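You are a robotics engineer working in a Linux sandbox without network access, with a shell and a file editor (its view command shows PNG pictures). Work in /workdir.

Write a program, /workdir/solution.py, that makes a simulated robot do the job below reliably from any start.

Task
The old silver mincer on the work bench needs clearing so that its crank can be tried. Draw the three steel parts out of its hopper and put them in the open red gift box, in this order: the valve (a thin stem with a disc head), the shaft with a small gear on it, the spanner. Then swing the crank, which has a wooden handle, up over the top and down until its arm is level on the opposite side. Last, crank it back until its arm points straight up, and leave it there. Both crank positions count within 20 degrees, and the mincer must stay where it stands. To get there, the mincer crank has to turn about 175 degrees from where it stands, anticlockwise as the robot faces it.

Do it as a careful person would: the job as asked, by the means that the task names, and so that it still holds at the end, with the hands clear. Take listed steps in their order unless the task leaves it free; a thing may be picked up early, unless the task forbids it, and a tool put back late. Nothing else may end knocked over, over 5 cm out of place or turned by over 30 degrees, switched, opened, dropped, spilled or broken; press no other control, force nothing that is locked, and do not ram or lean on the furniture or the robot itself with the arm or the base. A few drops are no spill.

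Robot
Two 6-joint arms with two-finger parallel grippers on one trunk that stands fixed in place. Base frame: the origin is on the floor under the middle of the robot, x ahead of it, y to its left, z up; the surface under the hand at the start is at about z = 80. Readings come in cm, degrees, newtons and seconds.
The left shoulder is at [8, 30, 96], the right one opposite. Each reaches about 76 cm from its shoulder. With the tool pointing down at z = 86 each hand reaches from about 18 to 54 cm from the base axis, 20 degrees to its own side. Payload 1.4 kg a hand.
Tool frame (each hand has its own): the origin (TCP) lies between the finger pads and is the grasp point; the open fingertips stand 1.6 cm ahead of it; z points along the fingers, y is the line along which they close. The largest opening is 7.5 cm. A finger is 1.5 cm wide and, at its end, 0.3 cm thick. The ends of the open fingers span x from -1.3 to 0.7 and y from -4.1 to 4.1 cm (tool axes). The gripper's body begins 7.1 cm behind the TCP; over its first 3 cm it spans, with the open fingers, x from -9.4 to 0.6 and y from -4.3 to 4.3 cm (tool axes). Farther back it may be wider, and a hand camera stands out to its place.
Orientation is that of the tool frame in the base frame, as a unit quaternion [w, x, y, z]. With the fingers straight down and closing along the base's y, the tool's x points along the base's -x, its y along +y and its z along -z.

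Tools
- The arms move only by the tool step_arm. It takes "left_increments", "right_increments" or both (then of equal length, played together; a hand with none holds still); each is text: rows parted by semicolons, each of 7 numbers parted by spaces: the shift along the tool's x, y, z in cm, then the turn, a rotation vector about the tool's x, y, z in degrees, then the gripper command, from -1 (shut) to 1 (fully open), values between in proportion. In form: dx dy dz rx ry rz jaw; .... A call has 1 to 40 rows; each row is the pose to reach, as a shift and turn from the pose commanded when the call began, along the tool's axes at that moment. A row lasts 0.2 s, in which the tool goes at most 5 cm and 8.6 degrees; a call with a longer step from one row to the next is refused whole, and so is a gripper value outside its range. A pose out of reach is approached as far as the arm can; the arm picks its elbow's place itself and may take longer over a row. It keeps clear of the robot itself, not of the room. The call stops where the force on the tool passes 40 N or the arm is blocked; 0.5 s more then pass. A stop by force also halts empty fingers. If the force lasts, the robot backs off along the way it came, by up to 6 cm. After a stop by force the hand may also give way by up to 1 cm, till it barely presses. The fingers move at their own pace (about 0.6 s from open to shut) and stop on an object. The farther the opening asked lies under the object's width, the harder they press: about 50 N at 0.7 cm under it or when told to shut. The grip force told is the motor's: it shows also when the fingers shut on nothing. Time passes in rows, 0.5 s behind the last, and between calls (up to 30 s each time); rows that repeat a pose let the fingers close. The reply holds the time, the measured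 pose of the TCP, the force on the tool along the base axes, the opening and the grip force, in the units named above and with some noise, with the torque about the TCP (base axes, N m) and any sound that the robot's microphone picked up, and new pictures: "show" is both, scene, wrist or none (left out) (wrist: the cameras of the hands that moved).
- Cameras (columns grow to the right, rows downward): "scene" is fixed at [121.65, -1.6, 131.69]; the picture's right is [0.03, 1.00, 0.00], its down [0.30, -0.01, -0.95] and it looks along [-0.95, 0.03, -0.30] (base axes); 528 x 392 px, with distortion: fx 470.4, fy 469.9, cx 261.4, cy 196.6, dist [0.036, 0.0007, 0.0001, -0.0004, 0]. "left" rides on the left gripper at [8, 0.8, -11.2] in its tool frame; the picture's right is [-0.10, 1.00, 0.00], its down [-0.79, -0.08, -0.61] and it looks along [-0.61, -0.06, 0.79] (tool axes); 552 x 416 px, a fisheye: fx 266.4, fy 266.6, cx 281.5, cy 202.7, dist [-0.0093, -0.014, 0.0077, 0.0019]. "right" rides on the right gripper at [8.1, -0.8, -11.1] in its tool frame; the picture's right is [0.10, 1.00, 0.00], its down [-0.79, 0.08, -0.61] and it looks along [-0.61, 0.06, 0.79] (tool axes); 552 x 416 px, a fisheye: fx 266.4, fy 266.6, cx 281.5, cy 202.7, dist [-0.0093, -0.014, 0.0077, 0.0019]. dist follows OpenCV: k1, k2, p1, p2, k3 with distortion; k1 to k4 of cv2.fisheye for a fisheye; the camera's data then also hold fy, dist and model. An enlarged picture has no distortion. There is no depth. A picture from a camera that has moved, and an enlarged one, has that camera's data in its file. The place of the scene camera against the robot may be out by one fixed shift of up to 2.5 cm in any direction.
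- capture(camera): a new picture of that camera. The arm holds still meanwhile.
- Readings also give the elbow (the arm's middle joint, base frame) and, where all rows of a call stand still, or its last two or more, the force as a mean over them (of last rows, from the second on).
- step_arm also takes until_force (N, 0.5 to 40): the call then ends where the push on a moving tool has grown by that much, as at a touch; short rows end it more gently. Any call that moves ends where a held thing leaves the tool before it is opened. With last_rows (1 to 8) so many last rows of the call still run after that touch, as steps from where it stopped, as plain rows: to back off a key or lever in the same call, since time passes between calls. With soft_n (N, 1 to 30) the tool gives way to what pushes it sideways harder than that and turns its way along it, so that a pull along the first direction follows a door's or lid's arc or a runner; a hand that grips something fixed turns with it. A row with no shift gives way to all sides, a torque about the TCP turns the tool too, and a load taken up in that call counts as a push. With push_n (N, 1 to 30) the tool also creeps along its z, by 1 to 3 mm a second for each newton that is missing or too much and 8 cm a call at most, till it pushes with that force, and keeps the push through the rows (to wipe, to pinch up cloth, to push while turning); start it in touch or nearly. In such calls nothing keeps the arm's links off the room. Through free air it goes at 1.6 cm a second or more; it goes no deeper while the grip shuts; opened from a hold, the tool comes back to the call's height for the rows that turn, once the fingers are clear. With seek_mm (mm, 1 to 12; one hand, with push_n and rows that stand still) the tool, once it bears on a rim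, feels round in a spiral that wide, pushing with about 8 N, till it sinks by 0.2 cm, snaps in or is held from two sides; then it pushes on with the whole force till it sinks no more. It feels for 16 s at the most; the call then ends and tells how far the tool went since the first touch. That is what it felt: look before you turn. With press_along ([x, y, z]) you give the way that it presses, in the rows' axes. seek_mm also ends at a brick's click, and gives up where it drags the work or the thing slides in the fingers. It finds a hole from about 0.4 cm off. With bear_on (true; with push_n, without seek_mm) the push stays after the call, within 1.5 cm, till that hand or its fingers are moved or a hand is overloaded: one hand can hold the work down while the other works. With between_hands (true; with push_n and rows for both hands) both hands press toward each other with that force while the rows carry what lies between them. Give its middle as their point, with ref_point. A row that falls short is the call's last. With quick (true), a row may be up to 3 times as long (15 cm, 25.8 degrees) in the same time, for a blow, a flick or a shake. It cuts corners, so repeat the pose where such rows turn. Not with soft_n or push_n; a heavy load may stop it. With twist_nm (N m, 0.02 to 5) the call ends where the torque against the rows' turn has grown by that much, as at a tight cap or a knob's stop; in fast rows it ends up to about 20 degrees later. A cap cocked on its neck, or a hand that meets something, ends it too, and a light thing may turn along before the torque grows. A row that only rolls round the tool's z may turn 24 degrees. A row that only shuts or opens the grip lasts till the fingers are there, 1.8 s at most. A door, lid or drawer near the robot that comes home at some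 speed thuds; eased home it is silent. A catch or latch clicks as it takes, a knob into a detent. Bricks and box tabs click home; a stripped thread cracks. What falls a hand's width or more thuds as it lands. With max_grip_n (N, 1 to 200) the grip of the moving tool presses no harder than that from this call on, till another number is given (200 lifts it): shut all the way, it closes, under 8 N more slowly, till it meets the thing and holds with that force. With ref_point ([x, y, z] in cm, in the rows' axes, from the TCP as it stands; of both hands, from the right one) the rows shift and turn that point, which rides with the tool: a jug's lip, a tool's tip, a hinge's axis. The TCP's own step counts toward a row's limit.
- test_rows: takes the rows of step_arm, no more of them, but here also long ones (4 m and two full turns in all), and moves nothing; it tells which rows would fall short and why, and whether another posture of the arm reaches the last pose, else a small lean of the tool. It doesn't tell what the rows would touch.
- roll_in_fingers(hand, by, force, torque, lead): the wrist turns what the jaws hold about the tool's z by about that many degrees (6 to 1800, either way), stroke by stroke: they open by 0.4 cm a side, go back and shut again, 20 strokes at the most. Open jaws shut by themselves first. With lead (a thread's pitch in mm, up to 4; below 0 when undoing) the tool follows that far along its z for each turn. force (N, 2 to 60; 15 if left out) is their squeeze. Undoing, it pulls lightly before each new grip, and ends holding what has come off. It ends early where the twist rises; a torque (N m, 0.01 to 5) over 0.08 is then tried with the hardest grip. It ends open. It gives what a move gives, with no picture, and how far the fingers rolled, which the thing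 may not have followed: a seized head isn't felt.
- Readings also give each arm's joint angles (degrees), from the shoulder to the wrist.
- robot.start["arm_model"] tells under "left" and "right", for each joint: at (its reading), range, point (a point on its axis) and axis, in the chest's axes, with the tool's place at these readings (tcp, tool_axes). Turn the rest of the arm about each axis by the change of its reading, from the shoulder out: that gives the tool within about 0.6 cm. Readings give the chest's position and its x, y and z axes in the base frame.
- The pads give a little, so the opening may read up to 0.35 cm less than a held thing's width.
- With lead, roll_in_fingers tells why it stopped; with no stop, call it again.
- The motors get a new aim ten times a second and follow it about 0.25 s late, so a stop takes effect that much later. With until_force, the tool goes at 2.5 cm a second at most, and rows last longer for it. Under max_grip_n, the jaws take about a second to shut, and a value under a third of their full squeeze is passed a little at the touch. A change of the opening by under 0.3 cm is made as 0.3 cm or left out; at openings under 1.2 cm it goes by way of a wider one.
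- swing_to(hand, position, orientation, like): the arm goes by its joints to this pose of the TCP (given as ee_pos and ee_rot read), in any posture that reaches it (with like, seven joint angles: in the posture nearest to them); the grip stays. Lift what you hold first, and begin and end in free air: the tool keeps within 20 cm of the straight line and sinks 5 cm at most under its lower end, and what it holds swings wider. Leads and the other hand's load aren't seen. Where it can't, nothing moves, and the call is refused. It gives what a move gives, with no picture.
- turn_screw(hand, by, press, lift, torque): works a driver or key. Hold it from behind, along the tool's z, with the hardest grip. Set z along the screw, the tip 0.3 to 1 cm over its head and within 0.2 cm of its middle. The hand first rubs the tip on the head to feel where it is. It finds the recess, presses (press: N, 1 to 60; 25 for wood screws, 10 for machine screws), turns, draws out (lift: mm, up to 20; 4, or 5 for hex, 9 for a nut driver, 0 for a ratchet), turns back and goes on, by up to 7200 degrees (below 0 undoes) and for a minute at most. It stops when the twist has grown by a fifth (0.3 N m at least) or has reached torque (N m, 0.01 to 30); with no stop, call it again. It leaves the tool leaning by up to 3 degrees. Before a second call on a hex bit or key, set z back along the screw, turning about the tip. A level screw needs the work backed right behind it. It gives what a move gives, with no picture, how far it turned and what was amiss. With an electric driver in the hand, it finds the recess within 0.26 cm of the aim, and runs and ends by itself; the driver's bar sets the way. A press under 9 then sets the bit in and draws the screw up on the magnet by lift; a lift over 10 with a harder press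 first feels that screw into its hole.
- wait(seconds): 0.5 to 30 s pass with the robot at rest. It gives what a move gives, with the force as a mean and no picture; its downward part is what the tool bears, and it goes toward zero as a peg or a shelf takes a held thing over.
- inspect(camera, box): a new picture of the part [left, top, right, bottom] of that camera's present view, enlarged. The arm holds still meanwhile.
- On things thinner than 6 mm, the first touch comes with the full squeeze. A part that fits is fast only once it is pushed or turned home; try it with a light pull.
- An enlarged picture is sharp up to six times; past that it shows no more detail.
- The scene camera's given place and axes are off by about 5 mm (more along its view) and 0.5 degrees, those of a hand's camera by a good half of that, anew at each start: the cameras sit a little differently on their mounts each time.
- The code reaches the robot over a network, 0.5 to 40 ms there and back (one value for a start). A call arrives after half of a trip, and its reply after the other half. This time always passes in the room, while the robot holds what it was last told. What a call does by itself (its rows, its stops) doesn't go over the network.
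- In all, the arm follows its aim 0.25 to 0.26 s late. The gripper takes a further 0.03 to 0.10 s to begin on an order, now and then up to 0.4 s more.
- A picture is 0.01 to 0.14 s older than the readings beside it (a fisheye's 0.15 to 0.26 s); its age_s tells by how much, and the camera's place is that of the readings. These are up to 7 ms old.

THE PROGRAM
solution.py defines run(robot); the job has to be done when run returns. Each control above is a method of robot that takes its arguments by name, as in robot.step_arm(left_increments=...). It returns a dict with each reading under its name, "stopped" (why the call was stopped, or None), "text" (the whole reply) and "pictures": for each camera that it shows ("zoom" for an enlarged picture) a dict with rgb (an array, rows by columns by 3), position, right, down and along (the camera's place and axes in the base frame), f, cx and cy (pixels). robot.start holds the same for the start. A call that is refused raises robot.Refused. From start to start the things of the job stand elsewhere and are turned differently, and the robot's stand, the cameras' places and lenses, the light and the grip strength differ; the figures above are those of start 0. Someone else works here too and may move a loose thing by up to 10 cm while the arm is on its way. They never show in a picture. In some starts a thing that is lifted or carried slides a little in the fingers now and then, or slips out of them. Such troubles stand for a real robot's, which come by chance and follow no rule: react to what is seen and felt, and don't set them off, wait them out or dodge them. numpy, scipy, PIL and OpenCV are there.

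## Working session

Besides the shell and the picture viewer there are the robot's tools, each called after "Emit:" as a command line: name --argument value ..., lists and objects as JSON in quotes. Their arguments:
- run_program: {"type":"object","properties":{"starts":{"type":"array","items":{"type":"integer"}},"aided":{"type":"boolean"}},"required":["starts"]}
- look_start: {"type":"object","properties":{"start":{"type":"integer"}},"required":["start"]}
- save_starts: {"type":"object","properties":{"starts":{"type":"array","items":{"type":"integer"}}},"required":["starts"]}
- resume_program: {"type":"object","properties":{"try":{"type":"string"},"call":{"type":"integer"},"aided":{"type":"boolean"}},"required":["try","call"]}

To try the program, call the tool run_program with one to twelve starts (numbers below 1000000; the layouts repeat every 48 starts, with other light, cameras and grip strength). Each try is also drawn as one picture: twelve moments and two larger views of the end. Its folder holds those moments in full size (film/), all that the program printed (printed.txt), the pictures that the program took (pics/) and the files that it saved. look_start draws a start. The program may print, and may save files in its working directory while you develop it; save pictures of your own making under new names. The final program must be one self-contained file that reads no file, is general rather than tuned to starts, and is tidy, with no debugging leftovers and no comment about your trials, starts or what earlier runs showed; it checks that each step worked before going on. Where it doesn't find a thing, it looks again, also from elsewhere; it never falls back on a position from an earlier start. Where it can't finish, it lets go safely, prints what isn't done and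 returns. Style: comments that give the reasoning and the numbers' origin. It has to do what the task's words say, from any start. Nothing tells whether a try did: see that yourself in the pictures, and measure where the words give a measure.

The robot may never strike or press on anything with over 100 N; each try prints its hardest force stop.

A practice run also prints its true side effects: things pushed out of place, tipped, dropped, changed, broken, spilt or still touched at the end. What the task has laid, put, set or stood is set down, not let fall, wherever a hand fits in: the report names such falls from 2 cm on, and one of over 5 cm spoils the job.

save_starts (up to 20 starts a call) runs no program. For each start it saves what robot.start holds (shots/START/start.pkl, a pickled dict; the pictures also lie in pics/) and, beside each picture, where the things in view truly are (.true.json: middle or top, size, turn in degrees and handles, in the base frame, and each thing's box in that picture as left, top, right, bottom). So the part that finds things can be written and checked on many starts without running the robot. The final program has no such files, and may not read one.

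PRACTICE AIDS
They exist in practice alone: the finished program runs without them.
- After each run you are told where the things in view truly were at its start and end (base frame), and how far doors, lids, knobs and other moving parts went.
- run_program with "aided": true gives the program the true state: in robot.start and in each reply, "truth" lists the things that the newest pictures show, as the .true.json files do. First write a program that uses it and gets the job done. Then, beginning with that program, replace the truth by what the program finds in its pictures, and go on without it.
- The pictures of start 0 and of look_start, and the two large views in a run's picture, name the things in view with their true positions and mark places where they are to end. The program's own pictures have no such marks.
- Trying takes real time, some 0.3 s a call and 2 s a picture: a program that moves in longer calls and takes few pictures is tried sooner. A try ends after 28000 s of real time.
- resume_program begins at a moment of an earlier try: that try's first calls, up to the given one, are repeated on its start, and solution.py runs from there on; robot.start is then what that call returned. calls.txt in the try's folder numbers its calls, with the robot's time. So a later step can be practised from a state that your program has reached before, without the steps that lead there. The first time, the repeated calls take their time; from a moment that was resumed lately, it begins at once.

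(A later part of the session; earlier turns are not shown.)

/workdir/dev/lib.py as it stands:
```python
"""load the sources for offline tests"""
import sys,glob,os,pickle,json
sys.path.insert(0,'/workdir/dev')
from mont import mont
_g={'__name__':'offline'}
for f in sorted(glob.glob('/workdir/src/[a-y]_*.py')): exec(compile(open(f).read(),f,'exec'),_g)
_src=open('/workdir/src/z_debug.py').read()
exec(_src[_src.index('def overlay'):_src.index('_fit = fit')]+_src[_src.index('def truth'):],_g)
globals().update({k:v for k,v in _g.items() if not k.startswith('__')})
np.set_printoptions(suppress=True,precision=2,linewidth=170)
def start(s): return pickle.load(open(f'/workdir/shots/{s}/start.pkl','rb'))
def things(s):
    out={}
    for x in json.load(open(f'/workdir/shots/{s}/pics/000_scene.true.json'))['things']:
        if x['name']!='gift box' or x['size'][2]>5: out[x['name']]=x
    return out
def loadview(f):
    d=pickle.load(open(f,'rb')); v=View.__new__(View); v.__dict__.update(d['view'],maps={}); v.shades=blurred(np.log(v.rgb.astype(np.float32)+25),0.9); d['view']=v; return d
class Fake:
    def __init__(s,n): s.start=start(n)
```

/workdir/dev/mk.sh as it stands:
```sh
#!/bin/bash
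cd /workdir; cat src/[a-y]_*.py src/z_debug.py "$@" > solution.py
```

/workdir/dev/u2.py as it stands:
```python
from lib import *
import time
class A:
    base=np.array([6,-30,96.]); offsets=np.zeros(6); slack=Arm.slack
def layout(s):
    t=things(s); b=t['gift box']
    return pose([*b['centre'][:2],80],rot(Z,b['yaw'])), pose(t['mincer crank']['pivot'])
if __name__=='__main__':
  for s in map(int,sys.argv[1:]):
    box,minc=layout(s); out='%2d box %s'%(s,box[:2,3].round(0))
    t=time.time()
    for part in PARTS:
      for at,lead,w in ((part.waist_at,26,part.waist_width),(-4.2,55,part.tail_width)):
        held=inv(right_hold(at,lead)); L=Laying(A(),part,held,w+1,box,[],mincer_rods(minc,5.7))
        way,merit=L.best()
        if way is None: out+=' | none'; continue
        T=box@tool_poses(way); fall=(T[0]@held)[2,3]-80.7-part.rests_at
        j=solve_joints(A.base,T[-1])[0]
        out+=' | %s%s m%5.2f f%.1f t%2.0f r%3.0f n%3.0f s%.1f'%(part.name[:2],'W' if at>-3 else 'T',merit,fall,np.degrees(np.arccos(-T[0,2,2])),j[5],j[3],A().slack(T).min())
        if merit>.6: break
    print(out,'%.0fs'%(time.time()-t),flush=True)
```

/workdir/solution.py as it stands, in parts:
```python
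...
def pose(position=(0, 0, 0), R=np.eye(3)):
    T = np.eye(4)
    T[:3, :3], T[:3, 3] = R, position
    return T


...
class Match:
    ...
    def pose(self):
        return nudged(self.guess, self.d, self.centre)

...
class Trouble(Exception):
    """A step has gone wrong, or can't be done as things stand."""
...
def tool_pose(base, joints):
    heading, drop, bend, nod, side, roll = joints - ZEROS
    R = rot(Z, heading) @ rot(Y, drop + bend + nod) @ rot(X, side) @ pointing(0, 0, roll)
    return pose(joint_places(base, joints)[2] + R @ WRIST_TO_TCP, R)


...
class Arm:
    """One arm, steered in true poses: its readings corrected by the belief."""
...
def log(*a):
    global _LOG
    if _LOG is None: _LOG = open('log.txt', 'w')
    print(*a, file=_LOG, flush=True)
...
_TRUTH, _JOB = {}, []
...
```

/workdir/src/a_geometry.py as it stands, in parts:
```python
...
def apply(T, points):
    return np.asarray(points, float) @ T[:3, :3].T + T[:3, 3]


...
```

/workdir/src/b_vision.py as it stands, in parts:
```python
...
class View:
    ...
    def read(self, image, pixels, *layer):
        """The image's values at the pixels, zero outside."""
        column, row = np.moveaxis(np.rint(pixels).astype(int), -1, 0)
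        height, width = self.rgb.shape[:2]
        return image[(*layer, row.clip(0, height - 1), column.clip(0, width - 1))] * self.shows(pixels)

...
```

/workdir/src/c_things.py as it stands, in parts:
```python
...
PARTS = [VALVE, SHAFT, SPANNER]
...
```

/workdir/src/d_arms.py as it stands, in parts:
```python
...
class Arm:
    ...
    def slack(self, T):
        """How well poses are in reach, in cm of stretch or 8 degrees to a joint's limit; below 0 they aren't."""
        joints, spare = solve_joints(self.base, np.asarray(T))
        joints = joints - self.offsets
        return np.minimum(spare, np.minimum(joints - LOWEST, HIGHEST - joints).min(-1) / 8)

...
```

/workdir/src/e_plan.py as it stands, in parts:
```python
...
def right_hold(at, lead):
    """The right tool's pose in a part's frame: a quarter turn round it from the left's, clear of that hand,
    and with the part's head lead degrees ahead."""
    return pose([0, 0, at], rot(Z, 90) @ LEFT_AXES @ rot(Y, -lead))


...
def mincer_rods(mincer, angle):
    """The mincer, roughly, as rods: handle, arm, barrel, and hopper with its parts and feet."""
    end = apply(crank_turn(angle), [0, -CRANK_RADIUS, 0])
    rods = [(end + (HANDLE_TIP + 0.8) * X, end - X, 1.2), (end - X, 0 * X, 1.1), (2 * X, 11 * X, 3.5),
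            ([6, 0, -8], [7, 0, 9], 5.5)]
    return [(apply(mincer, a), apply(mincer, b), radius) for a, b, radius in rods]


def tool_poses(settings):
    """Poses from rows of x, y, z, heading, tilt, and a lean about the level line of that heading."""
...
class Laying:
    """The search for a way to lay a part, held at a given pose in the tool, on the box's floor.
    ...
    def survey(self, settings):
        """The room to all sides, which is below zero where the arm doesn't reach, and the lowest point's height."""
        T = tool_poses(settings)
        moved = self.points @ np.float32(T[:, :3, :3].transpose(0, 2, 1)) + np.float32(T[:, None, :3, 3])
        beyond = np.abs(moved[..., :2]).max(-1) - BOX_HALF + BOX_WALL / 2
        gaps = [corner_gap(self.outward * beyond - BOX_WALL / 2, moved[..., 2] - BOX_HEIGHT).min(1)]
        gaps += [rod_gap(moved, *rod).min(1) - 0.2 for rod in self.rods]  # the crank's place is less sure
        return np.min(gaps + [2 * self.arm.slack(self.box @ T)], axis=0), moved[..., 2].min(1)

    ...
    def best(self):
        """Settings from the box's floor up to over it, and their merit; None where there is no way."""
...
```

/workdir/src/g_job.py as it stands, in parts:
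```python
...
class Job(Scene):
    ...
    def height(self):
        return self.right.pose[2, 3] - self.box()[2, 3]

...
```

```bash
cd /workdir/dev && export OMP_NUM_THREADS=1 OPENBLAS_NUM_THREADS=1; (python u2.py $(seq 0 23) > /tmp/a0.txt &  python u2.py $(seq 24 47) > /tmp/a1.txt; wait); cat /tmp/a0.txt /tmp/a1.txt | sed 's/ r[ 0-9-]*n[ 0-9-]* s/ s/g'
```

```text
 0 box [ 54. -16.] | vaW m 0.88 f1.6 t23 s2.7 | shW m 0.90 f1.6 t25 s1.1 | spW m 0.91 f1.5 t26 s3.6 8s
 1 box [ 53. -23.] | vaW m 0.84 f1.8 t26 s2.4 | shW m 0.87 f1.6 t24 s3.1 | spW m 0.94 f1.5 t26 s4.4 5s
 2 box [ 60. -34.] | vaW m 0.89 f1.6 t23 s0.6 | shW m 0.88 f1.6 t25 s1.0 | spW m 0.92 f1.5 t26 s1.0 5s
 3 box [ 54. -19.] | vaW m 0.85 f1.8 t23 s2.0 | shW m 0.88 f1.7 t26 s3.3 | spW m 0.91 f1.5 t26 s3.2 8s
 4 box [ 49. -26.] | vaW m 0.85 f1.6 t24 s3.3 | shW m 0.84 f1.7 t25 s3.6 | spW m 0.95 f1.5 t26 s4.9 5s
 5 box [ 58. -32.] | vaW m 0.85 f1.7 t23 s1.0 | shW m 0.86 f1.6 t25 s1.4 | spW m 0.93 f1.5 t26 s2.0 5s
 6 box [ 58. -25.] | vaW m 0.89 f1.6 t26 s2.0 | shW m 0.89 f1.6 t26 s1.5 | spW m 0.89 f1.5 t26 s1.0 5s
 7 box [ 67. -37.] | vaW m 0.75 f0.8 t31 s0.4 | shW m 0.64 f1.5 t37 s0.4 | spW m 0.84 f2.0 t31 s0.5 5s
 8 box [ 55. -33.] | vaW m 0.82 f1.6 t24 s1.3 | shW m 0.88 f1.5 t25 s3.6 | spW m 0.92 f1.5 t26 s3.7 5s
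 9 box [ 55. -44.] | vaW m 0.84 f0.9 t26 s1.6 | shW m 0.85 f1.7 t25 s1.7 | spW m 0.95 f1.5 t26 s3.8 2s
10 box [ 48. -27.] | vaW m 0.86 f1.7 t25 s4.2 | shW m 0.88 f1.6 t26 s4.5 | spW m 0.92 f1.5 t25 s4.8 5s
11 box [ 60. -36.] | vaW m 0.89 f1.5 t25 s1.1 | shW m 0.90 f1.6 t25 s1.2 | spW m 0.90 f1.5 t26 s1.1 2s
12 box [ 48. -25.] | vaW m 0.88 f1.5 t25 s4.0 | shW m 0.88 f1.6 t28 s5.0 | spW m 0.90 f1.5 t26 s4.6 8s
13 box [ 53. -40.] | vaW m 0.87 f1.8 t24 s3.4 | shW m 0.87 f1.8 t29 s4.4 | spW m 0.86 f1.5 t26 s1.9 2s
14 box [ 58. -31.] | vaW m 0.86 f1.7 t25 s1.5 | shW m 0.88 f1.6 t25 s1.7 | spW m 0.92 f1.5 t26 s1.9 5s
15 box [ 49. -36.] | vaW m 0.85 f1.6 t23 s4.3 | shW m 0.87 f1.6 t25 s3.9 | spW m 0.94 f1.5 t26 s4.9 5s
16 box [ 63. -43.] | vaW m 0.83 f1.6 t26 s0.6 | shW m 0.86 f1.5 t25 s0.6 | spW m 0.93 f1.5 t26 s0.7 5s
17 box [ 54. -34.] | vaW m 0.86 f1.7 t22 s2.0 | shW m 0.86 f1.7 t26 s3.7 | spW m 0.93 f1.6 t26 s3.8 5s
18 box [ 56. -15.] | vaW m 0.82 f1.6 t23 s1.2 | shW m 0.82 f1.6 t26 s1.0 | spW m 0.92 f1.5 t26 s1.3 8s
19 box [ 60. -26.] | vaW m 0.88 f1.7 t25 s1.1 | shW m 0.88 f1.7 t26 s1.0 | spW m 0.91 f1.5 t26 s1.1 5s
20 box [ 60. -38.] | vaW m 0.86 f1.9 t23 s1.1 | shW m 0.86 f1.8 t30 s1.0 | spW m 0.87 f1.5 t26 s1.0 2s
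21 box [ 54. -18.] | vaW m 0.86 f1.6 t25 s2.3 | shW m 0.81 f1.8 t29 s2.1 | spW m 0.78 f2.3 t28 s2.5 8s
22 box [ 69. -25.] | vaW m 0.64 f1.1 t41 s0.5 | shW m 0.62 f1.8 t43 s0.5 | spW m 0.66 f3.0 t45 s0.5 5s
23 box [ 58. -15.] | vaW m-0.05 f4.0 t35 s4.3 | vaT m 0.61 f3.6 t22 s1.0 | none | shT m 0.75 f2.6 t21 s1.1 | spW m-0.11 f3.8 t26 s2.2 | spT m 0.64 f3.4 t22 s1.0 15s
24 box [ 47. -22.] | vaW m 0.88 f1.6 t25 s4.1 | shW m 0.87 f1.7 t24 s4.2 | spW m 0.92 f1.5 t26 s4.7 5s
25 box [ 56. -37.] | vaW m 0.89 f1.6 t25 s1.1 | shW m 0.90 f1.6 t25 s4.4 | spW m 0.89 f1.5 t26 s2.3 5s
26 box [ 61. -41.] | vaW m 0.84 f1.8 t23 s0.7 | shW m 0.87 f1.6 t25 s1.0 | spW m 0.94 f1.5 t26 s1.1 5s
27 box [ 57. -36.] | vaW m 0.89 f1.6 t24 s1.2 | shW m 0.89 f1.5 t26 s1.1 | spW m 0.91 f1.5 t26 s3.1 3s
28 box [ 63. -26.] | vaW m 0.88 f1.6 t24 s1.0 | shW m 0.90 f1.5 t25 s0.9 | spW m 0.91 f1.5 t26 s0.9 5s
29 box [ 54. -25.] | vaW m 0.88 f1.7 t23 s2.2 | shW m 0.88 f1.5 t26 s4.1 | spW m 0.91 f1.5 t26 s3.9 5s
30 box [ 55. -19.] | vaW m 0.76 f0.9 t27 s2.3 | shW m 0.80 f1.5 t23 s2.2 | spW m 0.79 f1.5 t26 s1.1 9s
31 box [ 60. -36.] | vaW m 0.90 f1.7 t22 s1.0 | shW m 0.90 f1.7 t25 s1.0 | spW m 0.90 f1.5 t26 s1.1 5s
32 box [ 51. -39.] | vaW m 0.87 f1.5 t26 s3.5 | shW m 0.87 f1.7 t25 s3.7 | spW m 0.91 f1.5 t26 s4.3 2s
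33 box [ 51. -22.] | vaW m 0.89 f1.7 t24 s3.5 | shW m 0.88 f1.7 t25 s4.3 | spW m 0.88 f1.5 t26 s3.9 5s
34 box [ 47. -21.] | vaW m 0.86 f1.7 t25 s4.0 | shW m 0.87 f1.6 t26 s4.7 | spW m 0.93 f1.5 t26 s4.9 7s
35 box [ 50. -23.] | vaW m 0.86 f1.7 t26 s3.5 | shW m 0.88 f1.6 t25 s4.4 | spW m 0.92 f1.5 t26 s4.4 5s
36 box [ 56. -22.] | vaW m 0.81 f1.5 t28 s3.5 | shW m 0.74 f2.6 t28 s2.6 | spW m 0.89 f1.5 t24 s3.1 8s
37 box [ 56. -28.] | vaW m 0.88 f1.6 t25 s2.3 | shW m 0.87 f1.7 t24 s2.5 | spW m 0.88 f1.5 t26 s2.6 5s
38 box [ 54. -41.] | vaW m 0.86 f1.6 t25 s2.0 | shW m 0.85 f1.7 t24 s2.2 | spW m 0.94 f1.5 t26 s4.2 5s
39 box [ 64. -38.] | vaW m 0.81 f1.7 t29 s0.7 | shW m 0.86 f1.7 t29 s0.7 | spW m 0.87 f1.5 t26 s0.6 5s
40 box [ 56. -15.] | none | vaT m 0.61 f3.5 t24 s1.1 | none | shT m 0.68 f3.0 t19 s1.2 | spW m-0.02 f3.2 t21 s1.1 | spT m 0.58 f3.7 t18 s1.0 17s
41 box [ 50. -37.] | vaW m 0.88 f1.7 t22 s3.2 | shW m 0.89 f1.7 t26 s4.0 | spW m 0.89 f1.5 t26 s4.0 5s
42 box [ 51. -16.] | vaW m 0.85 f1.7 t25 s3.3 | shW m 0.82 f1.6 t27 s2.2 | spW m 0.92 f1.5 t26 s4.0 8s
43 box [ 56. -43.] | vaW m 0.85 f1.7 t24 s1.1 | shW m 0.86 f1.5 t25 s1.2 | spW m 0.95 f1.5 t26 s2.5 2s
44 box [ 65. -21.] | vaW m 0.77 f0.8 t29 s0.4 | shW m 0.68 f1.6 t33 s0.4 | spW m 0.92 f1.5 t28 s0.6 5s
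45 box [ 62. -40.] | vaW m 0.87 f1.7 t25 s0.6 | shW m 0.87 f1.7 t26 s0.9 | spW m 0.88 f1.5 t26 s0.7 5s
46 box [ 60. -42.] | vaW m 0.89 f1.7 t23 s1.0 | shW m 0.89 f1.6 t25 s1.1 | spW m 0.90 f1.5 t26 s1.0 5s
47 box [ 56. -43.] | vaW m 0.83 f1.6 t23 s1.0 | shW m 0.88 f1.6 t25 s2.5 | spW m 0.92 f1.5 t26 s2.0 2s
```

```bash
cd /workdir && python dev/sm.py 025_start122; d=runs/025_start122; grep -n "" $d/log.txt | awk '/> lay valve/{f=1} f' | head -62 | cut -c1-170
```

```text
== 025_start122
   85.0 move right descend [ 62.13 -40.45  88.98] err [ 0.96 -0.11  2.79] 4.5 slack 0.3
   88.2 move right descend [ 62.13 -40.43  87.54] err [ 0.65 -0.11  2.11] 3.3 slack 0.5
   88.9 move right descend [ 62.11 -40.45  89.65] err [-0.69  0.08 -1.9 ] 3.0 slack 0.1
    find_crank 5.5 5.9 45.4 90.1 | laying 0.85 0.83 0.81 0.82 0.74 0.78 0.76 | descend -0.5 0.6 -0.1 0.3 -0.1 -0.5 | see_near_end 0.001 0.002 0.011 | dist #49:26 #84:21 #85:15 | search_floor True True False | swing 55>48.7 93>91.6 134>134.1 177>176.9 183>183.1 133>141.1 96>97.4 87>87.4 | push_crank 181.0 90.8
    see_mincer 30(#150 chi7)
    see_crank 50(#152 chi22)
    see_held 58(#96 chi25)
89:> lay valve
90:> laying valve  0.6699999999999999
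91:NOTE laying 0.83
92:      69.2 r n13 p [ 52.9  -39.07 104.55] w 0.47/0.0 g 51 F [-8.5  1.7  0.1] lead [ 0.04  0.54 -0.36 -0.31 -0.22  0.04]  
93:  move right come_over_box [ 53.24 -38.46 104.47] err [-0.34 -0.61  0.08] 0.7 slack 2.8
94:      70.4 r n3 p [ 56.27 -39.15  99.09] w 0.47/0.0 g 51 F [ 6.4 -1.4  3.3] lead [ 0.36  0.49  0.06 -0.29 -0.26  0.23]  
95:  move right come_over_box [ 56.19 -38.99  99.47] err [ 0.07 -0.16 -0.38] 0.3 slack 3.6
96:  fit 40 see_box q 0.65 n 262 score 129 d [0.79 0.16 1.49] [-0.36 -0.65  0.88] chi 4.6 (0.6s)
97:> laying valve  0.6699999999999999
98:NOTE laying 0.81
99:      73.5 r n1 p [ 56.91 -39.17  98.97] w 0.47/0.0 g 51 F [-4.8  1.8  0.8] lead [-0.26 -1.86  0.45 -0.59  0.52  0.32]  
100:  move right come_over_box [ 56.81 -39.37  99.5 ] err [ 0.1   0.2  -0.53] 0.8 slack 3.9
101:  fit 42 see_box q 0.62 n 225 score 105 d [-0.07 -0.27  0.13] [ 0.1   0.07 -0.19] chi 0.4 (0.7s)
102:      75.3 r n3 p [ 60.81 -40.4   98.16] w 0.47/0.0 g 51 F [ 9.8 -2.1  3.8] lead [-0.23 -1.05  2.44 -1.67  0.49  0.03]  
103:  move right lay [ 60.71 -40.37  97.5 ] err [ 0.1  -0.03  0.66] 0.3 slack 1.5
104:> descend  12.98452732187431
105:      76.3 r n2 p [ 60.57 -40.33  96.72] w 0.47/0.0 g 51 F [0.5 0.5 1. ] lead [-0.19  0.27 -0.97 -0.08  0.71  0.12]  
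106:  move right descend [ 60.77 -40.35  96.66] err [-0.2   0.02  0.06] 0.4 slack 1.4
107:      77.2 r n2 p [ 60.6  -40.38  96.06] w 0.47/0.0 g 51 F [-6.7  1.8 -0.1] lead [-0.14  1.2  -1.8   0.29 -0.25  0.34]  
108:  move right descend [ 60.83 -40.41  95.16] err [-0.23  0.02  0.9 ] 0.8 slack 1.5
109:      78.1 r n2 p [ 60.85 -40.54  94.87] w 0.47/0.0 g 51 F [-6.1  1.9  0.4] lead [-0.17  0.29 -0.68 -0.44  0.07  0.39]  
110:  move right descend [ 60.83 -40.41  95.16] err [ 0.02 -0.14 -0.3 ] 0.6 slack 1.5
111:      79.0 r n2 p [ 60.98 -40.52  93.41] w 0.47/0.0 g 51 F [ 8.1 -1.1  2.8] lead [-0.1   1.57 -2.62  0.92  0.5   0.07]  
112:  move right descend [ 60.98 -40.57  93.37] err [-0.    0.05  0.05] 0.7 slack 1.4
113:      79.7 r n1 p [ 60.76 -40.44  92.47] w 0.47/0.0 g 51 F [ 6.9 -1.4  1.1] lead [-0.17  1.09 -3.01  1.16  0.42 -0.2 ]  
114:  move right descend [ 61.03 -40.6   93.  ] err [-0.27  0.16 -0.54] 0.9 slack 1.3
115:NOTE descend -0.5
116:  fit 44 see_box q 0.65 n 301 score 151 d [0.23 0.11 0.36] [-0.02  0.48  0.01] chi 1.7 (0.6s)
117:> see_near_end
118:  fit 46 see_near_end q 0.64 n 68 score 33 d [ 0.01 -0.02  0.08] [0.08 0.   0.45] chi 0.2 (1.4s)
119:NOTE see_near_end 0.001
120:> descend  2.4845273218743107
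121:      82.0 r n1 p [ 61.38 -40.38  91.69] w 0.47/0.0 g 51 F [ 9.6 -3.1  1.6] lead [ 0.17  0.2  -1.45  0.16 -0.09 -0.19]  
122:  move right descend [ 61.58 -40.37  92.13] err [-0.2  -0.01 -0.44] 1.0 slack 0.9
123:      83.1 r n3 p [ 61.71 -40.43  89.7 ] w 0.47/0.0 g 51 F [ 8.1 -1.8  1.6] lead [ 0.29  1.69 -4.97  1.88 -0.31 -0.1 ]  
124:  move right descend [ 62.04 -40.43  90.19] err [-0.33 -0.   -0.49] 0.8 slack 0.2
125:      83.9 r n1 p [ 61.74 -40.34  88.98] w 0.47/0.0 g 51 F [ 7.4 -2.  -0.1] lead [ 0.24 -1.16  1.09 -0.69 -0.26  0.26]  
126:  move right descend [ 62.1  -40.45  89.7 ] err [-0.36  0.11 -0.72] 1.6 slack 0.1
127:      85.0 r n1 p [ 63.09 -40.56  91.77] w 0.47/0.0 g 51 F [ 4.5 -0.8  1.2] lead [ 0.07  1.32 -0.56  1.73  0.07 -0.09]  
128:  move right descend [ 62.13 -40.45  88.98] err [ 0.96 -0.11  2.79] 4.5 slack 0.3
129:      85.7 r n1 p [ 61.42 -39.95  92.03] w 0.47/0.0 g 51 F [-7.4  2.5  0.2] lead [-0.3   1.43 -2.95  2.92  0.27 -0.38]  
130:  move right descend [ 61.61 -40.32  91.77] err [-0.19  0.37  0.26] 0.5 slack 0.9
131:      87.4 r n5 p [ 61.22 -40.44  87.54] w 0.47/0.0 g 51 F [ 8.2 -1.   0. ] lead [ 0.18 -0.84  2.23 -2.35 -0.1  -0.1 ]  
132:  move right descend [ 62.14 -40.45  88.69] err [-0.92  0.01 -1.15] 3.3 slack 0.3
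133:      88.2 r n1 p [ 62.78 -40.54  89.65] w 0.47/0.0 g 51 F [-5.2  0.4 -0.2] lead [ 0.14  1.68 -0.77  1.29  0.08  0.07]  
134:  move right descend [ 62.13 -40.43  87.54] err [ 0.65 -0.11  2.11] 3.3 slack 0.5
135:      88.9 r n1 p [ 61.42 -40.36  87.75] w 0.47/0.0 g 50 F [ 6.3 -1.1  0.2] lead [-0.05 -0.55 -0.08 -0.38  0.3   0.06]  
136:  move right descend [ 62.11 -40.45  89.65] err [-0.69  0.08 -1.9 ] 3.0 slack 0.1
137:      89.6 r n1 p [ 62.56 -40.7   88.59] w 0.47/0.0 g 51 F [-2.2  0.6 -0.6] lead [ 0.32  1.05 -2.58  2.39 -0.09  0.04]  
138:  move right descend [ 62.13 -40.43  87.75] err [ 0.42 -0.27  0.84] 2.1 slack 0.4
139:      90.6 r n2 p [ 61.83 -40.29  86.26] w 0.47/0.0 g 51 F [-8.4  1.   0.1] lead [ 0.24 -0.24  1.04 -0.69 -0.07  0.17]  
140:  move right descend [ 62.12 -40.41  87.09] err [-0.3   0.13 -0.82] 1.6 slack 0.5
141:      91.3 r n1 p [ 62.04 -40.34  86.38] w 0.47/0.0 g 51 F [-13.7   2.3  -0.2] lead [ 0.2  -1.12  1.17 -1.12  0.07 -0.15]  
142:  move right descend [ 62.13 -40.41  86.26] err [-0.08  0.08  0.12] 0.2 slack 0.7
143:      92.3 r n2 p [ 62.3  -40.43  85.72] w 0.47/0.0 g 50 F [-3.5  0.   0.3] lead [ 0.27  0.55 -0.64  0.36 -0.03 -0.14]  
144:  move right descend [ 62.13 -40.41  84.88] err [ 0.17 -0.01  0.84] 1.3 slack 1.1
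145:      93.2 r n2 p [ 62.23 -40.44  84.96] w 0.47/0.0 g 51 F [-10.9   2.5  -0.2] lead [ 0.27  0.62  0.77 -0.28 -0.16  0.14]  
146:  move right descend [ 62.13 -40.41  84.88] err [ 0.1  -0.03  0.08] 0.2 slack 1.1
147:      94.1 r n2 p [ 62.09 -40.31  83.63] w 0.47/0.0 g 51 F [ 3.5 -1.2  0.6] lead [ 0.18  0.17  0.26 -0.47 -0.21 -0.01]  
148:  move right descend [ 62.13 -40.41  83.38] err [-0.04  0.11  0.25] 0.2 slack 1.4
149:      95.0 r n2 p [ 62.21 -40.32  83.17] w 0.47/0.0 g 52 F [-6.7  0.6  2.3] lead [ 0.12  1.51  1.3  -1.53 -0.12 -0.3 ]  
150:  move right descend [ 62.13 -40.41  82.51] err [0.08 0.1  0.67] 0.2 slack 1.6
```

```bash
cd /workdir && sed -i 's/return np.min(gaps + \[2 \* self.arm.slack(self.box @ T)\], axis=0)/return np.min(gaps + [self.arm.slack(self.box @ T)], axis=0)/' src/e_plan.py && cd dev && python - <<'E'
import re
s=open('u2.py').read()
s=s.replace("""out+=' | %s%s m%5.2f f%.1f t%2.0f r%3.0f n%3.0f s%.1f'%(part.name[:2],'W' if at>-3 else 'T',merit,fall,np.degrees(np.arccos(-T[0,2,2])),j[5],j[3],A().slack(T).min())""",
"""sl=A().slack(T).min(); L.arm=type('B',(),dict(slack=lambda s,T:np.full(len(T),9.)))(); room=L.survey(way)[0].min()
        out+=' | %s%s m%5.2f f%.1f t%2.0f s%.1f r%.1f'%(part.name[:2],'W' if at>-3 else 'T',merit,fall,np.degrees(np.arccos(-T[0,2,2])),sl,room)""")
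open('u2.py','w').write(s)
E
export OMP_NUM_THREADS=1 OPENBLAS_NUM_THREADS=1; (python u2.py 2 7 16 18 19 21 22 23 > /tmp/a0.txt &  python u2.py 26 28 30 36 39 40 44 45 46 > /tmp/a1.txt; wait); cat /tmp/a0.txt /tmp/a1.txt
```

```text
 2 box [ 60. -34.] | vaW m 0.87 f1.6 t24 s2.2 r1.0 | shW m 0.88 f1.6 t25 s2.0 r1.0 | spW m 0.92 f1.5 t26 s2.1 r1.3 5s
 7 box [ 67. -37.] | vaW m 0.73 f0.7 t32 s1.0 r0.8 | shW m 0.61 f1.6 t38 s0.8 r0.7 | spW m 0.80 f2.3 t32 s1.0 r1.0 5s
16 box [ 63. -43.] | vaW m 0.83 f1.5 t28 s1.1 r0.9 | shW m 0.84 f1.8 t29 s1.1 r1.0 | spW m 0.93 f1.5 t26 s1.5 r1.2 5s
18 box [ 56. -15.] | vaW m 0.81 f0.9 t27 s2.2 r0.9 | shW m 0.82 f1.6 t26 s1.7 r1.0 | spW m 0.92 f1.5 t26 s2.1 r1.3 7s
19 box [ 60. -26.] | vaW m 0.88 f1.7 t23 s2.0 r1.0 | shW m 0.88 f1.7 t26 s1.8 r1.0 | spW m 0.91 f1.6 t26 s2.0 r1.3 5s
21 box [ 54. -18.] | vaW m 0.86 f1.6 t25 s2.3 r1.0 | shW m 0.81 f1.8 t29 s2.1 r1.0 | spW m 0.78 f2.3 t28 s2.5 r1.0 7s
22 box [ 69. -25.] | vaW m 0.63 f1.1 t42 s0.8 r0.8 | shW m 0.59 f2.0 t45 s0.8 r0.8 | shT m 0.49 f3.0 t35 s1.0 r1.1 | spW m 0.59 f3.5 t45 s1.0 r1.0 | spT m 0.43 f3.4 t36 s1.0 r1.0 8s
23 box [ 58. -15.] | vaW m-0.05 f4.0 t35 s4.3 r0.4 | vaT m 0.61 f3.6 t22 s2.1 r1.1 | none | shT m 0.75 f2.6 t21 s2.0 r1.0 | spW m-0.11 f3.8 t26 s2.2 r0.4 | spT m 0.64 f3.5 t21 s2.0 r1.1 14s
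26 box [ 61. -41.] | vaW m 0.83 f0.9 t26 s1.2 r0.9 | shW m 0.86 f1.6 t25 s1.4 r1.0 | spW m 0.94 f1.5 t26 s1.9 r1.3 5s
28 box [ 63. -26.] | vaW m 0.88 f1.6 t25 s1.3 r1.0 | shW m 0.88 f1.6 t27 s1.7 r1.0 | spW m 0.91 f1.5 t26 s1.5 r1.3 5s
30 box [ 55. -19.] | vaW m 0.80 f1.3 t25 s2.2 r0.9 | shW m 0.80 f1.5 t23 s2.2 r0.9 | spW m 0.79 f1.5 t26 s2.1 r0.9 9s
36 box [ 56. -22.] | vaW m 0.81 f1.5 t28 s3.5 r0.9 | shW m 0.74 f2.6 t28 s2.6 r1.0 | spW m 0.89 f1.5 t24 s3.1 r1.0 7s
39 box [ 64. -38.] | vaW m 0.84 f1.6 t30 s1.2 r1.0 | shW m 0.86 f1.8 t29 s1.1 r1.0 | spW m 0.86 f1.6 t27 s1.1 r1.1 5s
40 box [ 56. -15.] | none | vaT m 0.61 f3.5 t24 s2.0 r1.0 | none | shT m 0.68 f2.9 t19 s1.8 r1.0 | spW m-0.02 f3.2 t21 s1.5 r0.4 | spT m 0.58 f3.7 t18 s2.1 r1.1 19s
44 box [ 65. -21.] | vaW m 0.77 f0.7 t30 s0.9 r0.8 | shW m 0.66 f1.5 t39 s1.0 r0.8 | spW m 0.92 f1.6 t29 s1.0 r1.0 5s
45 box [ 62. -40.] | vaW m 0.87 f1.6 t25 s1.1 r1.0 | shW m 0.88 f1.6 t26 s1.0 r1.0 | spW m 0.88 f1.5 t26 s1.2 r1.2 5s
46 box [ 60. -42.] | vaW m 0.88 f1.7 t24 s2.1 r1.0 | shW m 0.89 f1.5 t26 s1.8 r1.0 | spW m 0.90 f1.5 t26 s2.2 r1.3 5s
```

```bash
cd /workdir/dev && cat > u10.py <<'E'
from u2 import *
for s in map(int,sys.argv[1:]):
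    box,minc=layout(s)
    for part in PARTS:
      out='%2d %s'%(s,part.name[:2])
      for at,lead,w in ((part.waist_at,26,part.waist_width),(part.waist_at,40,part.waist_width),(-2.5,35,part.tail_width),(-4.2,25,part.tail_width),(-4.2,40,part.tail_width),(-4.2,55,part.tail_width)):
        held=inv(right_hold(at,lead)); L=Laying(A(),part,held,w+1,box,[],mincer_rods(minc,5.7))
        way,merit=L.best()
        if way is None: out+=' | %.0f/%d none'%(at,lead); continue
        T=box@tool_poses(way); fall=(T[0]@held)[2,3]-80.7-part.rests_at
        low=apply(T[0]@held,part.shape.corners)[:,2].min()-80.7
        sl=A().slack(T).min(); L.arm=type('B',(),dict(slack=lambda s,T:np.full(len(T),9.)))(); room=L.survey(way)[0].min()
        out+=' | %.0f/%d m%5.2f f%.1f l%.1f t%2.0f r%.1f'%(at,lead,merit,fall,low,np.degrees(np.arccos(-T[0,2,2])),room)
      print(out,flush=True)
E
export OMP_NUM_THREADS=1 OPENBLAS_NUM_THREADS=1; (python u10.py 22 23 7 > /tmp/a0.txt &  python u10.py 40 44 36 > /tmp/a1.txt; wait); cat /tmp/a0.txt /tmp/a1.txt
```

```text
22 va | 0/26 m 0.63 f1.1 l1.0 t42 r0.8 | 0/40 m 0.63 f1.5 l0.3 t42 r0.8 | -2/35 m 0.26 f3.3 l1.1 t36 r0.8 | -4/25 m 0.18 f3.4 l1.2 t34 r0.8 | -4/40 m 0.35 f4.0 l0.7 t33 r1.0 | -4/55 m 0.42 f3.6 l0.2 t32 r1.0
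22 sh | -0/26 m 0.59 f2.0 l1.5 t45 r0.8 | -0/40 m 0.61 f2.2 l2.1 t46 r0.8 | -2/35 m 0.47 f1.5 l0.9 t38 r0.8 | -4/25 m 0.37 f1.0 l0.6 t36 r0.6 | -4/40 m 0.43 f2.8 l1.2 t35 r0.9 | -4/55 m 0.49 f3.0 l0.6 t35 r1.1
22 sp | -1/26 m 0.59 f3.5 l2.1 t45 r1.0 | -1/40 m 0.59 f2.8 l1.9 t46 r0.9 | -2/35 m 0.42 f2.0 l0.3 t37 r0.8 | -4/25 m 0.38 f1.7 l0.3 t36 r0.7 | -4/40 m 0.35 f3.7 l1.1 t36 r1.0 | -4/55 m 0.43 f3.4 l0.4 t36 r1.0
23 va | 0/26 m-0.05 f4.0 l4.0 t35 r0.4 | 0/40 m-0.08 f3.5 l1.9 t30 r0.4 | -2/35 m 0.49 f4.0 l1.4 t17 r1.0 | -4/25 m 0.27 f3.7 l1.7 t12 r0.7 | -4/40 m 0.58 f3.7 l0.8 t14 r1.0 | -4/55 m 0.61 f3.6 l0.2 t22 r1.1
23 sh | -0/26 none | -0/40 none | -2/35 m 0.40 f3.9 l2.6 t17 r0.9 | -4/25 none | -4/40 m 0.64 f3.2 l1.3 t16 r1.0 | -4/55 m 0.75 f2.6 l0.2 t21 r1.0
23 sp | -1/26 m-0.11 f3.8 l2.9 t26 r0.4 | -1/40 m-0.07 f3.8 l1.9 t26 r0.4 | -2/35 m 0.21 f4.0 l1.4 t14 r0.7 | -4/25 m 0.22 f4.0 l2.0 t14 r0.7 | -4/40 m 0.58 f3.6 l0.7 t14 r1.0 | -4/55 m 0.64 f3.5 l0.2 t21 r1.1
 7 va | 0/26 m 0.73 f0.7 l0.6 t32 r0.8 | 0/40 m 0.75 f1.5 l0.2 t34 r0.8 | -2/35 m 0.41 f3.6 l2.3 t28 r0.8 | -4/25 m 0.42 f3.0 l0.5 t29 r1.0 | -4/40 m 0.44 f3.3 l0.2 t27 r1.0 | -4/55 m 0.41 f3.8 l0.2 t27 r1.0
 7 sh | -0/26 m 0.61 f1.6 l1.4 t38 r0.7 | -0/40 m 0.63 f1.4 l1.4 t41 r0.8 | -2/35 m 0.54 f1.4 l1.1 t36 r0.8 | -4/25 m 0.60 f1.4 l0.2 t30 r0.9 | -4/40 m 0.64 f1.9 l0.0 t30 r1.1 | -4/55 m 0.54 f2.7 l0.0 t28 r1.0
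 7 sp | -1/26 m 0.80 f2.3 l1.6 t32 r1.0 | -1/40 m 0.81 f2.3 l0.8 t32 r1.0 | -2/35 m 0.52 f2.1 l-0.0 t33 r1.0 | -4/25 m 0.60 f1.9 l0.1 t31 r1.0 | -4/40 m 0.49 f2.8 l0.3 t31 r1.0 | -4/55 m 0.47 f4.0 l1.2 t28 r0.9
40 va | 0/26 none | 0/40 m 0.18 f3.6 l2.3 t34 r0.7 | -2/35 m 0.49 f4.0 l0.9 t12 r1.0 | -4/25 m 0.47 f3.5 l0.8 t 9 r0.9 | -4/40 m 0.62 f3.3 l0.2 t14 r1.0 | -4/55 m 0.61 f3.5 l0.2 t24 r1.0
40 sh | -0/26 none | -0/40 m 0.08 f3.8 l1.9 t14 r0.7 | -2/35 m 0.48 f4.0 l2.0 t12 r1.0 | -4/25 m 0.39 f3.7 l2.2 t13 r0.9 | -4/40 m 0.68 f2.8 l0.4 t12 r1.0 | -4/55 m 0.68 f2.9 l0.1 t19 r1.0
40 sp | -1/26 m-0.02 f3.2 l1.9 t21 r0.4 | -1/40 m 0.11 f4.0 l1.3 t15 r0.7 | -2/35 m 0.33 f3.6 l0.9 t11 r0.9 | -4/25 m 0.34 f4.0 l1.4 t 9 r0.8 | -4/40 m 0.58 f3.5 l0.1 t10 r1.0 | -4/55 m 0.58 f3.7 l0.2 t18 r1.1
44 va | 0/26 m 0.77 f0.7 l0.4 t30 r0.8 | 0/40 m 0.74 f1.5 l0.2 t34 r0.8 | -2/35 m 0.53 f2.7 l1.1 t25 r0.8 | -4/25 m 0.43 f3.0 l0.3 t26 r1.0 | -4/40 m 0.47 f3.2 l0.2 t25 r1.1 | -4/55 m 0.52 f3.8 l0.5 t24 r0.9
44 sh | -0/26 m 0.66 f1.5 l1.3 t39 r0.8 | -0/40 m 0.71 f1.5 l1.3 t33 r0.8 | -2/35 m 0.54 f1.7 l1.3 t24 r0.6 | -4/25 m 0.61 f1.6 l0.4 t29 r0.9 | -4/40 m 0.66 f1.8 l0.2 t29 r1.0 | -4/55 m 0.68 f3.0 l0.9 t25 r1.0
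44 sp | -1/26 m 0.92 f1.6 l0.8 t29 r1.0 | -1/40 m 0.87 f1.9 l0.2 t29 r1.1 | -2/35 m 0.61 f3.1 l1.5 t26 r0.9 | -4/25 m 0.62 f2.1 l0.2 t30 r1.1 | -4/40 m 0.53 f2.7 l0.3 t31 r1.1 | -4/55 m 0.62 f3.3 l0.4 t25 r1.0
36 va | 0/26 m 0.81 f1.5 l0.9 t28 r0.9 | 0/40 m 0.82 f2.2 l0.2 t26 r1.0 | -2/35 m 0.75 f2.6 l0.2 t16 r1.0 | -4/25 m 0.71 f2.9 l0.2 t 3 r1.0 | -4/40 m 0.65 f3.4 l0.2 t11 r1.1 | -4/55 m 0.61 f3.5 l0.2 t24 r1.0
36 sh | -0/26 m 0.74 f2.6 l2.6 t28 r1.0 | -0/40 m 0.78 f2.5 l1.4 t21 r1.0 | -2/35 m 0.93 f1.5 l0.2 t14 r1.1 | -4/25 m 0.83 f2.1 l0.6 t 2 r1.0 | -4/40 m 0.84 f2.0 l0.2 t14 r1.0 | -4/55 m 0.78 f2.5 l0.2 t22 r1.1
36 sp | -1/26 m 0.89 f1.5 l0.4 t24 r1.0 | -1/40 m 0.84 f1.9 l0.2 t29 r1.0 | -2/35 m 0.80 f2.3 l0.2 t20 r1.0 | -4/25 m 0.78 f2.2 l0.2 t 9 r1.0 | -4/40 m 0.72 f2.7 l0.2 t19 r1.0 | -4/55 m 0.66 f3.9 l0.2 t12 r2.0
```

```bash
cd /workdir && python - <<'E'
s=open('src/e_plan.py').read()
s=s.replace('''"""The room to all sides, which is below zero where the arm doesn't reach, and the lowest point's height."""''','''"""The room to all sides and to the end of the arm's reach, and the height of the lowest point.
        That reach counts in full, as a nearly straight arm follows its aim poorly."""''')
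open('src/e_plan.py','w').write(s)
E
python dev/sm.py 023_start55 023_start110 016_start55 | cut -c1-200; grep -n "" runs/023_start110/log.txt | awk '/> draw valve/{f=1} f' | head -40 | cut -c1-170
```

```text
== 023_start55
   33.7 STOP stopped in row 6 (left hand): the held thing left the tool; the commanded pose is now the measured one [ 68.79   4.53 105.44]
   33.7 TROUBLE in ease_out Trouble('stopped in row 6 (left hand): the held thing left the tool; the commanded pose is now the measured one')
   33.7 TROUBLE in draw Trouble('stopped in row 6 (left hand): the held thing left the tool; the commanded pose is now the measured one')
    find_crank 5.4 6.3 5.8 49.8 91.1 | laying 0.76 0.75 0.6 0.62 0.69 0.71 | descend 0.1 0.4 -0.4 0.2 -0.3 -0.5 | see_near_end 0.001 0.017 0.011 | dist #58:40 | search_floor True False False | swing 5
    see_mincer 32(#151 chi5)
    see_held 41(#70 chi23)
== 023_start110
   33.5 STOP stopped in row 5 (left hand): the held thing left the tool; the commanded pose is now the measured one [ 65.03   9.68 107.56]
   33.5 TROUBLE in ease_out Trouble('stopped in row 5 (left hand): the held thing left the tool; the commanded pose is now the measured one')
   33.5 TROUBLE in draw Trouble('stopped in row 5 (left hand): the held thing left the tool; the commanded pose is now the measured one')
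   58.3 TROUBLE in draw Trouble("the valve isn't where it was in the hopper")
   96.8 NOTE find_part ('valve at [63.38  7.07 95.99] axis [ 0.75 -0.25  0.62]', 'seated')
   111.0 TROUBLE in draw Trouble('the left hand has missed the valve')
   153.5 TROUBLE in ease_out Trouble('the valve sticks in the hopper')
   153.5 TROUBLE in draw Trouble('the valve sticks in the hopper')
   203.0 TROUBLE in ease_out Trouble('the valve sticks in the hopper')
   203.0 TROUBLE in draw Trouble('the valve sticks in the hopper')
   253.9 TROUBLE in ease_out Trouble('the valve sticks in the hopper')
   253.9 TROUBLE in draw Trouble('the valve sticks in the hopper')
    find_crank 6.2 5.4 6.0 5.4 1.9 -1.1 | dist #45:29
    see_mincer 35(#72 chi25) 32(#86 chi7) 23(#92 chi2)
    see_seated 15(#30 chi4)
== 016_start55
    
27:> draw valve
28:      23.7 l n9 p [ 57.53  10.77 102.22] w 7.50/7.5 g 0 F [-4.8  2.1  1.3] lead [-0.27  0.64 -0.87 -0.5   0.3  -0.13]  
29:  move left draw [ 57.58  10.78 102.36] err [-0.06 -0.01 -0.14] 0.4 slack 4.9
30:  fit 15 see_mincer q 0.49 n 637 score 214 d [-0.27  0.34  0.28] [-1.13 -2.13  0.88] chi 8.1 (1.2s)
31:  fit 16 see_seated q 0.58 n 101 score 43 d [-0.07  0.03  0.05] [ 0.46 -0.3   0.07] chi 0.4 (0.1s)
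32:      25.9 l n2 p [ 61.62   8.8  102.66] w 7.50/7.5 g 0 F [-8.8  4.2 -0.1] lead [-0.15  1.02 -0.51 -0.23  0.37  0.05]  
33:  move left draw [ 61.66   8.9  102.38] err [-0.04 -0.1   0.27] 0.2 slack 5.1
34:  fit 18 see_mincer q 0.44 n 619 score 180 d [-0.1   0.07  0.15] [-0.11 -0.44 -0.39] chi 1.3 (1.9s)
35:  fit 19 see_seated q 0.61 n 85 score 39 d [ 0.02 -0.01  0.01] [ 0.25  0.08 -0.1 ] chi 0.1 (0.1s)
36:      28.6 l n4 p [ 63.96   8.01 102.47] w 7.50/7.5 g 0 F [-5.8  2.8 -1.5] lead [-0.27  0.85 -0.6   0.36  0.47 -0.04]  
37:  move left draw [ 63.9    7.91 102.39] err [0.06 0.1  0.08] 0.3 slack 5.4
38:      29.7 l n1 p [ 63.97   8.01 102.48] w 3.30/0.0 g 53 F [-2.2  0.7  1.3] lead [-0.27  0.84 -0.56  0.33  0.48 -0.04]  
39:> ease_out [0.19 0.41 0.89]
40:      31.6 l n7 p [ 64.27   8.37 102.91] w 3.30/0.0 g 54 F [ 0.2 -2.4 -6. ] lead [ 0.75 -2.2  -1.38 -1.74  0.55 -0.52]  
41:      33.5 l n7 p [ 64.46   9.13 104.61] w 3.30/0.0 g 52 F [-2.2  0.3 -4.7] lead [ 0.24 -1.23 -1.39 -1.31  0.62 -0.35]  
42:STOP stopped in row 5 (left hand): the held thing left the tool; the commanded pose is now the measured one [ 65.03   9.68 107.56]
43:TROUBLE in ease_out Trouble('stopped in row 5 (left hand): the held thing left the tool; the commanded pose is now the measured one')
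44:TROUBLE in draw Trouble('stopped in row 5 (left hand): the held thing left the tool; the commanded pose is now the measured one')
45:> survey
46:      37.9 l n1 p [ 65.03   9.7  107.56] w 2.00/2.0 g 0 F [ 0.  -0.6 -0.7] lead [-0.    0.03 -0.03 -0.01 -0.08  0.08]  
47:      42.2 l n19 p [ 41.82  30.02 108.11] w 2.00/2.0 g 0 F [-0.5 -1.1 -0.8] lead [ 0.12  0.31 -0.5   0.54  0.36  0.2 ]  
48:      43.3 l n1 p [ 41.75  30.13 108.17] w 7.50/7.5 g 0 F [-1.   0.  -0.8] lead [ 0.05  0.11  0.01 -0.13  0.18  0.02]  
49:      44.0 r n1 p [ 38.95 -29.57 108.54] w 7.50/7.5 g 0 F [ 0.2 -0.2  0.7] lead [-0.15  0.34 -0.06  0.01  0.18 -0.17]  
50:      46.9 r n12 p [ 41.64 -42.01 107.97] w 7.50/7.5 g 0 F [0.1 1.4 2. ] lead [-0.17  0.35  0.7  -0.79  0.2  -0.13]  
51:      47.6 r n1 p [ 41.64 -42.01 107.97] w 7.50/7.5 g 0 F [0.2 0.4 1.3] lead [-0.18  0.35  0.7  -0.78  0.25 -0.24]  
52:      49.1 l n5 p [ 38.93  17.42 104.69] w 7.50/7.5 g 0 F [ 4.4 -0.4  3.3] lead [-0.15 -0.46  0.52 -0.24  0.01 -0.06]  
53:  move left check_mincer [ 38.82  17.6  104.74] err [ 0.11 -0.18 -0.05] 0.4 slack 7.3
54:  fit 21 see_mincer q 0.34 n 621 score 115 d [-0.22 -0.25 -0.19] [ 0.26  1.03 -0.31] chi 2.1 (1.7s)
55:> find_crank left
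56:  fit 23 see_crank q 0.52 n 68 score 25 d [-0.03 -0.01 -0.18] [0.51 0.03 0.07] chi 0.3 (0.1s)
57:NOTE find_crank 5.4
58:      52.7 l n5 p [ 41.46  29.88 108.08] w 7.50/7.5 g 0 F [-3.5 -2.1 -3.6] lead [ 0.4   0.68 -0.54  0.37  0.07  0.51]  
59:  move left survey [ 41.6  30.  108. ] err [-0.14 -0.12  0.08] 0.2 slack 5.4
60:      54.2 r n5 p [ 39.94 -29.98 107.97] w 7.50/7.5 g 0 F [-4.4  0.8 -3.7] lead [ 0.03  0.55 -0.49  0.12 -0.13  0.03]  
61:  move right find_box [ 40. -30. 108.] err [-0.06  0.02 -0.03] 0.2 slack 3.7
62:  fit 25 see_box q 0.67 n 190 score 98 d [-0.35 -0.12 -0.16] [-0.4  -0.06  1.87] chi 0.5 (1.0s)
63:  fit 27 see_mincer q 0.34 n 206 score 39 d [0.07 0.31 0.35] [0.44 0.14 0.18] chi 0.9 (0.6s)
64:NOTE survey (array([54.8 ,  5.7 , 90.82,  0.22]), np.float64(5.411839202990595), array([ 57.14, -30.75,  79.93,  11.88]))
65:> draw valve
66:      58.3 l n9 p [ 56.58  11.52 102.3 ] w 7.50/7.5 g 0 F [-2.4  1.5  3.3] lead [-0.23  0.74 -0.79 -0.33  0.1  -0.01]  
```

```bash
cd /workdir && cat > dev/x_slip2.py <<'E'

# practice fault: each part is let go once while it is drawn, at a random height
_send2 = Arm.send
_F = dict(rng=None, due={}, z0={}, done=set())
def send2(self, aims, **kw):
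    j = _JOB[0] if _JOB else None
    names = [f.name for f in traceback.extract_stack()]
    if j and 'draw' in names and self.opening == 0 and 'shut_on' not in names and j.part.name not in _F['done']:
        if _F['rng'] is None: _F['rng'] = np.random.default_rng(int(self.robot.start['pictures']['scene']['rgb'].astype(int).sum()) + SALT)
        n = j.part.name
        due = _F['due'].setdefault(n, _F['rng'].uniform(3.5, 9)); z0 = _F['z0'].setdefault(n, self.pose[2, 3])
        zs = [tool_pose(self.base, a - (self.aim - self.joints) + self.offsets)[2, 3] - z0 for a in aims]
        k = next((i for i, z in enumerate(zs) if z > due), None)
        if k is not None:
            _send2(self, aims[:k + 1], **kw); _F['done'].add(n)
            log('FAULT drop', n, self.side, 'risen %.1f' % (self.pose[2, 3] - z0))
            self.robot.step_arm(**{self.side + '_increments': '0 0 0 0 0 0 %.2f' % ((self.width + 1.0) / 3.75 - 1)})
            self.robot.wait(seconds=1)
            _send2(self, [self.aim])
            if self.width < 0.1: raise Trouble('the held thing left the tool')
            log('FAULT regripped'); return True
    return _send2(self, aims, **kw)
Arm.send = send2
SALT = 0
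E
bash dev/mk.sh dev/x_slip2.py && python -c "import ast;ast.parse(open('solution.py').read())"
```

```text
(no output)
```

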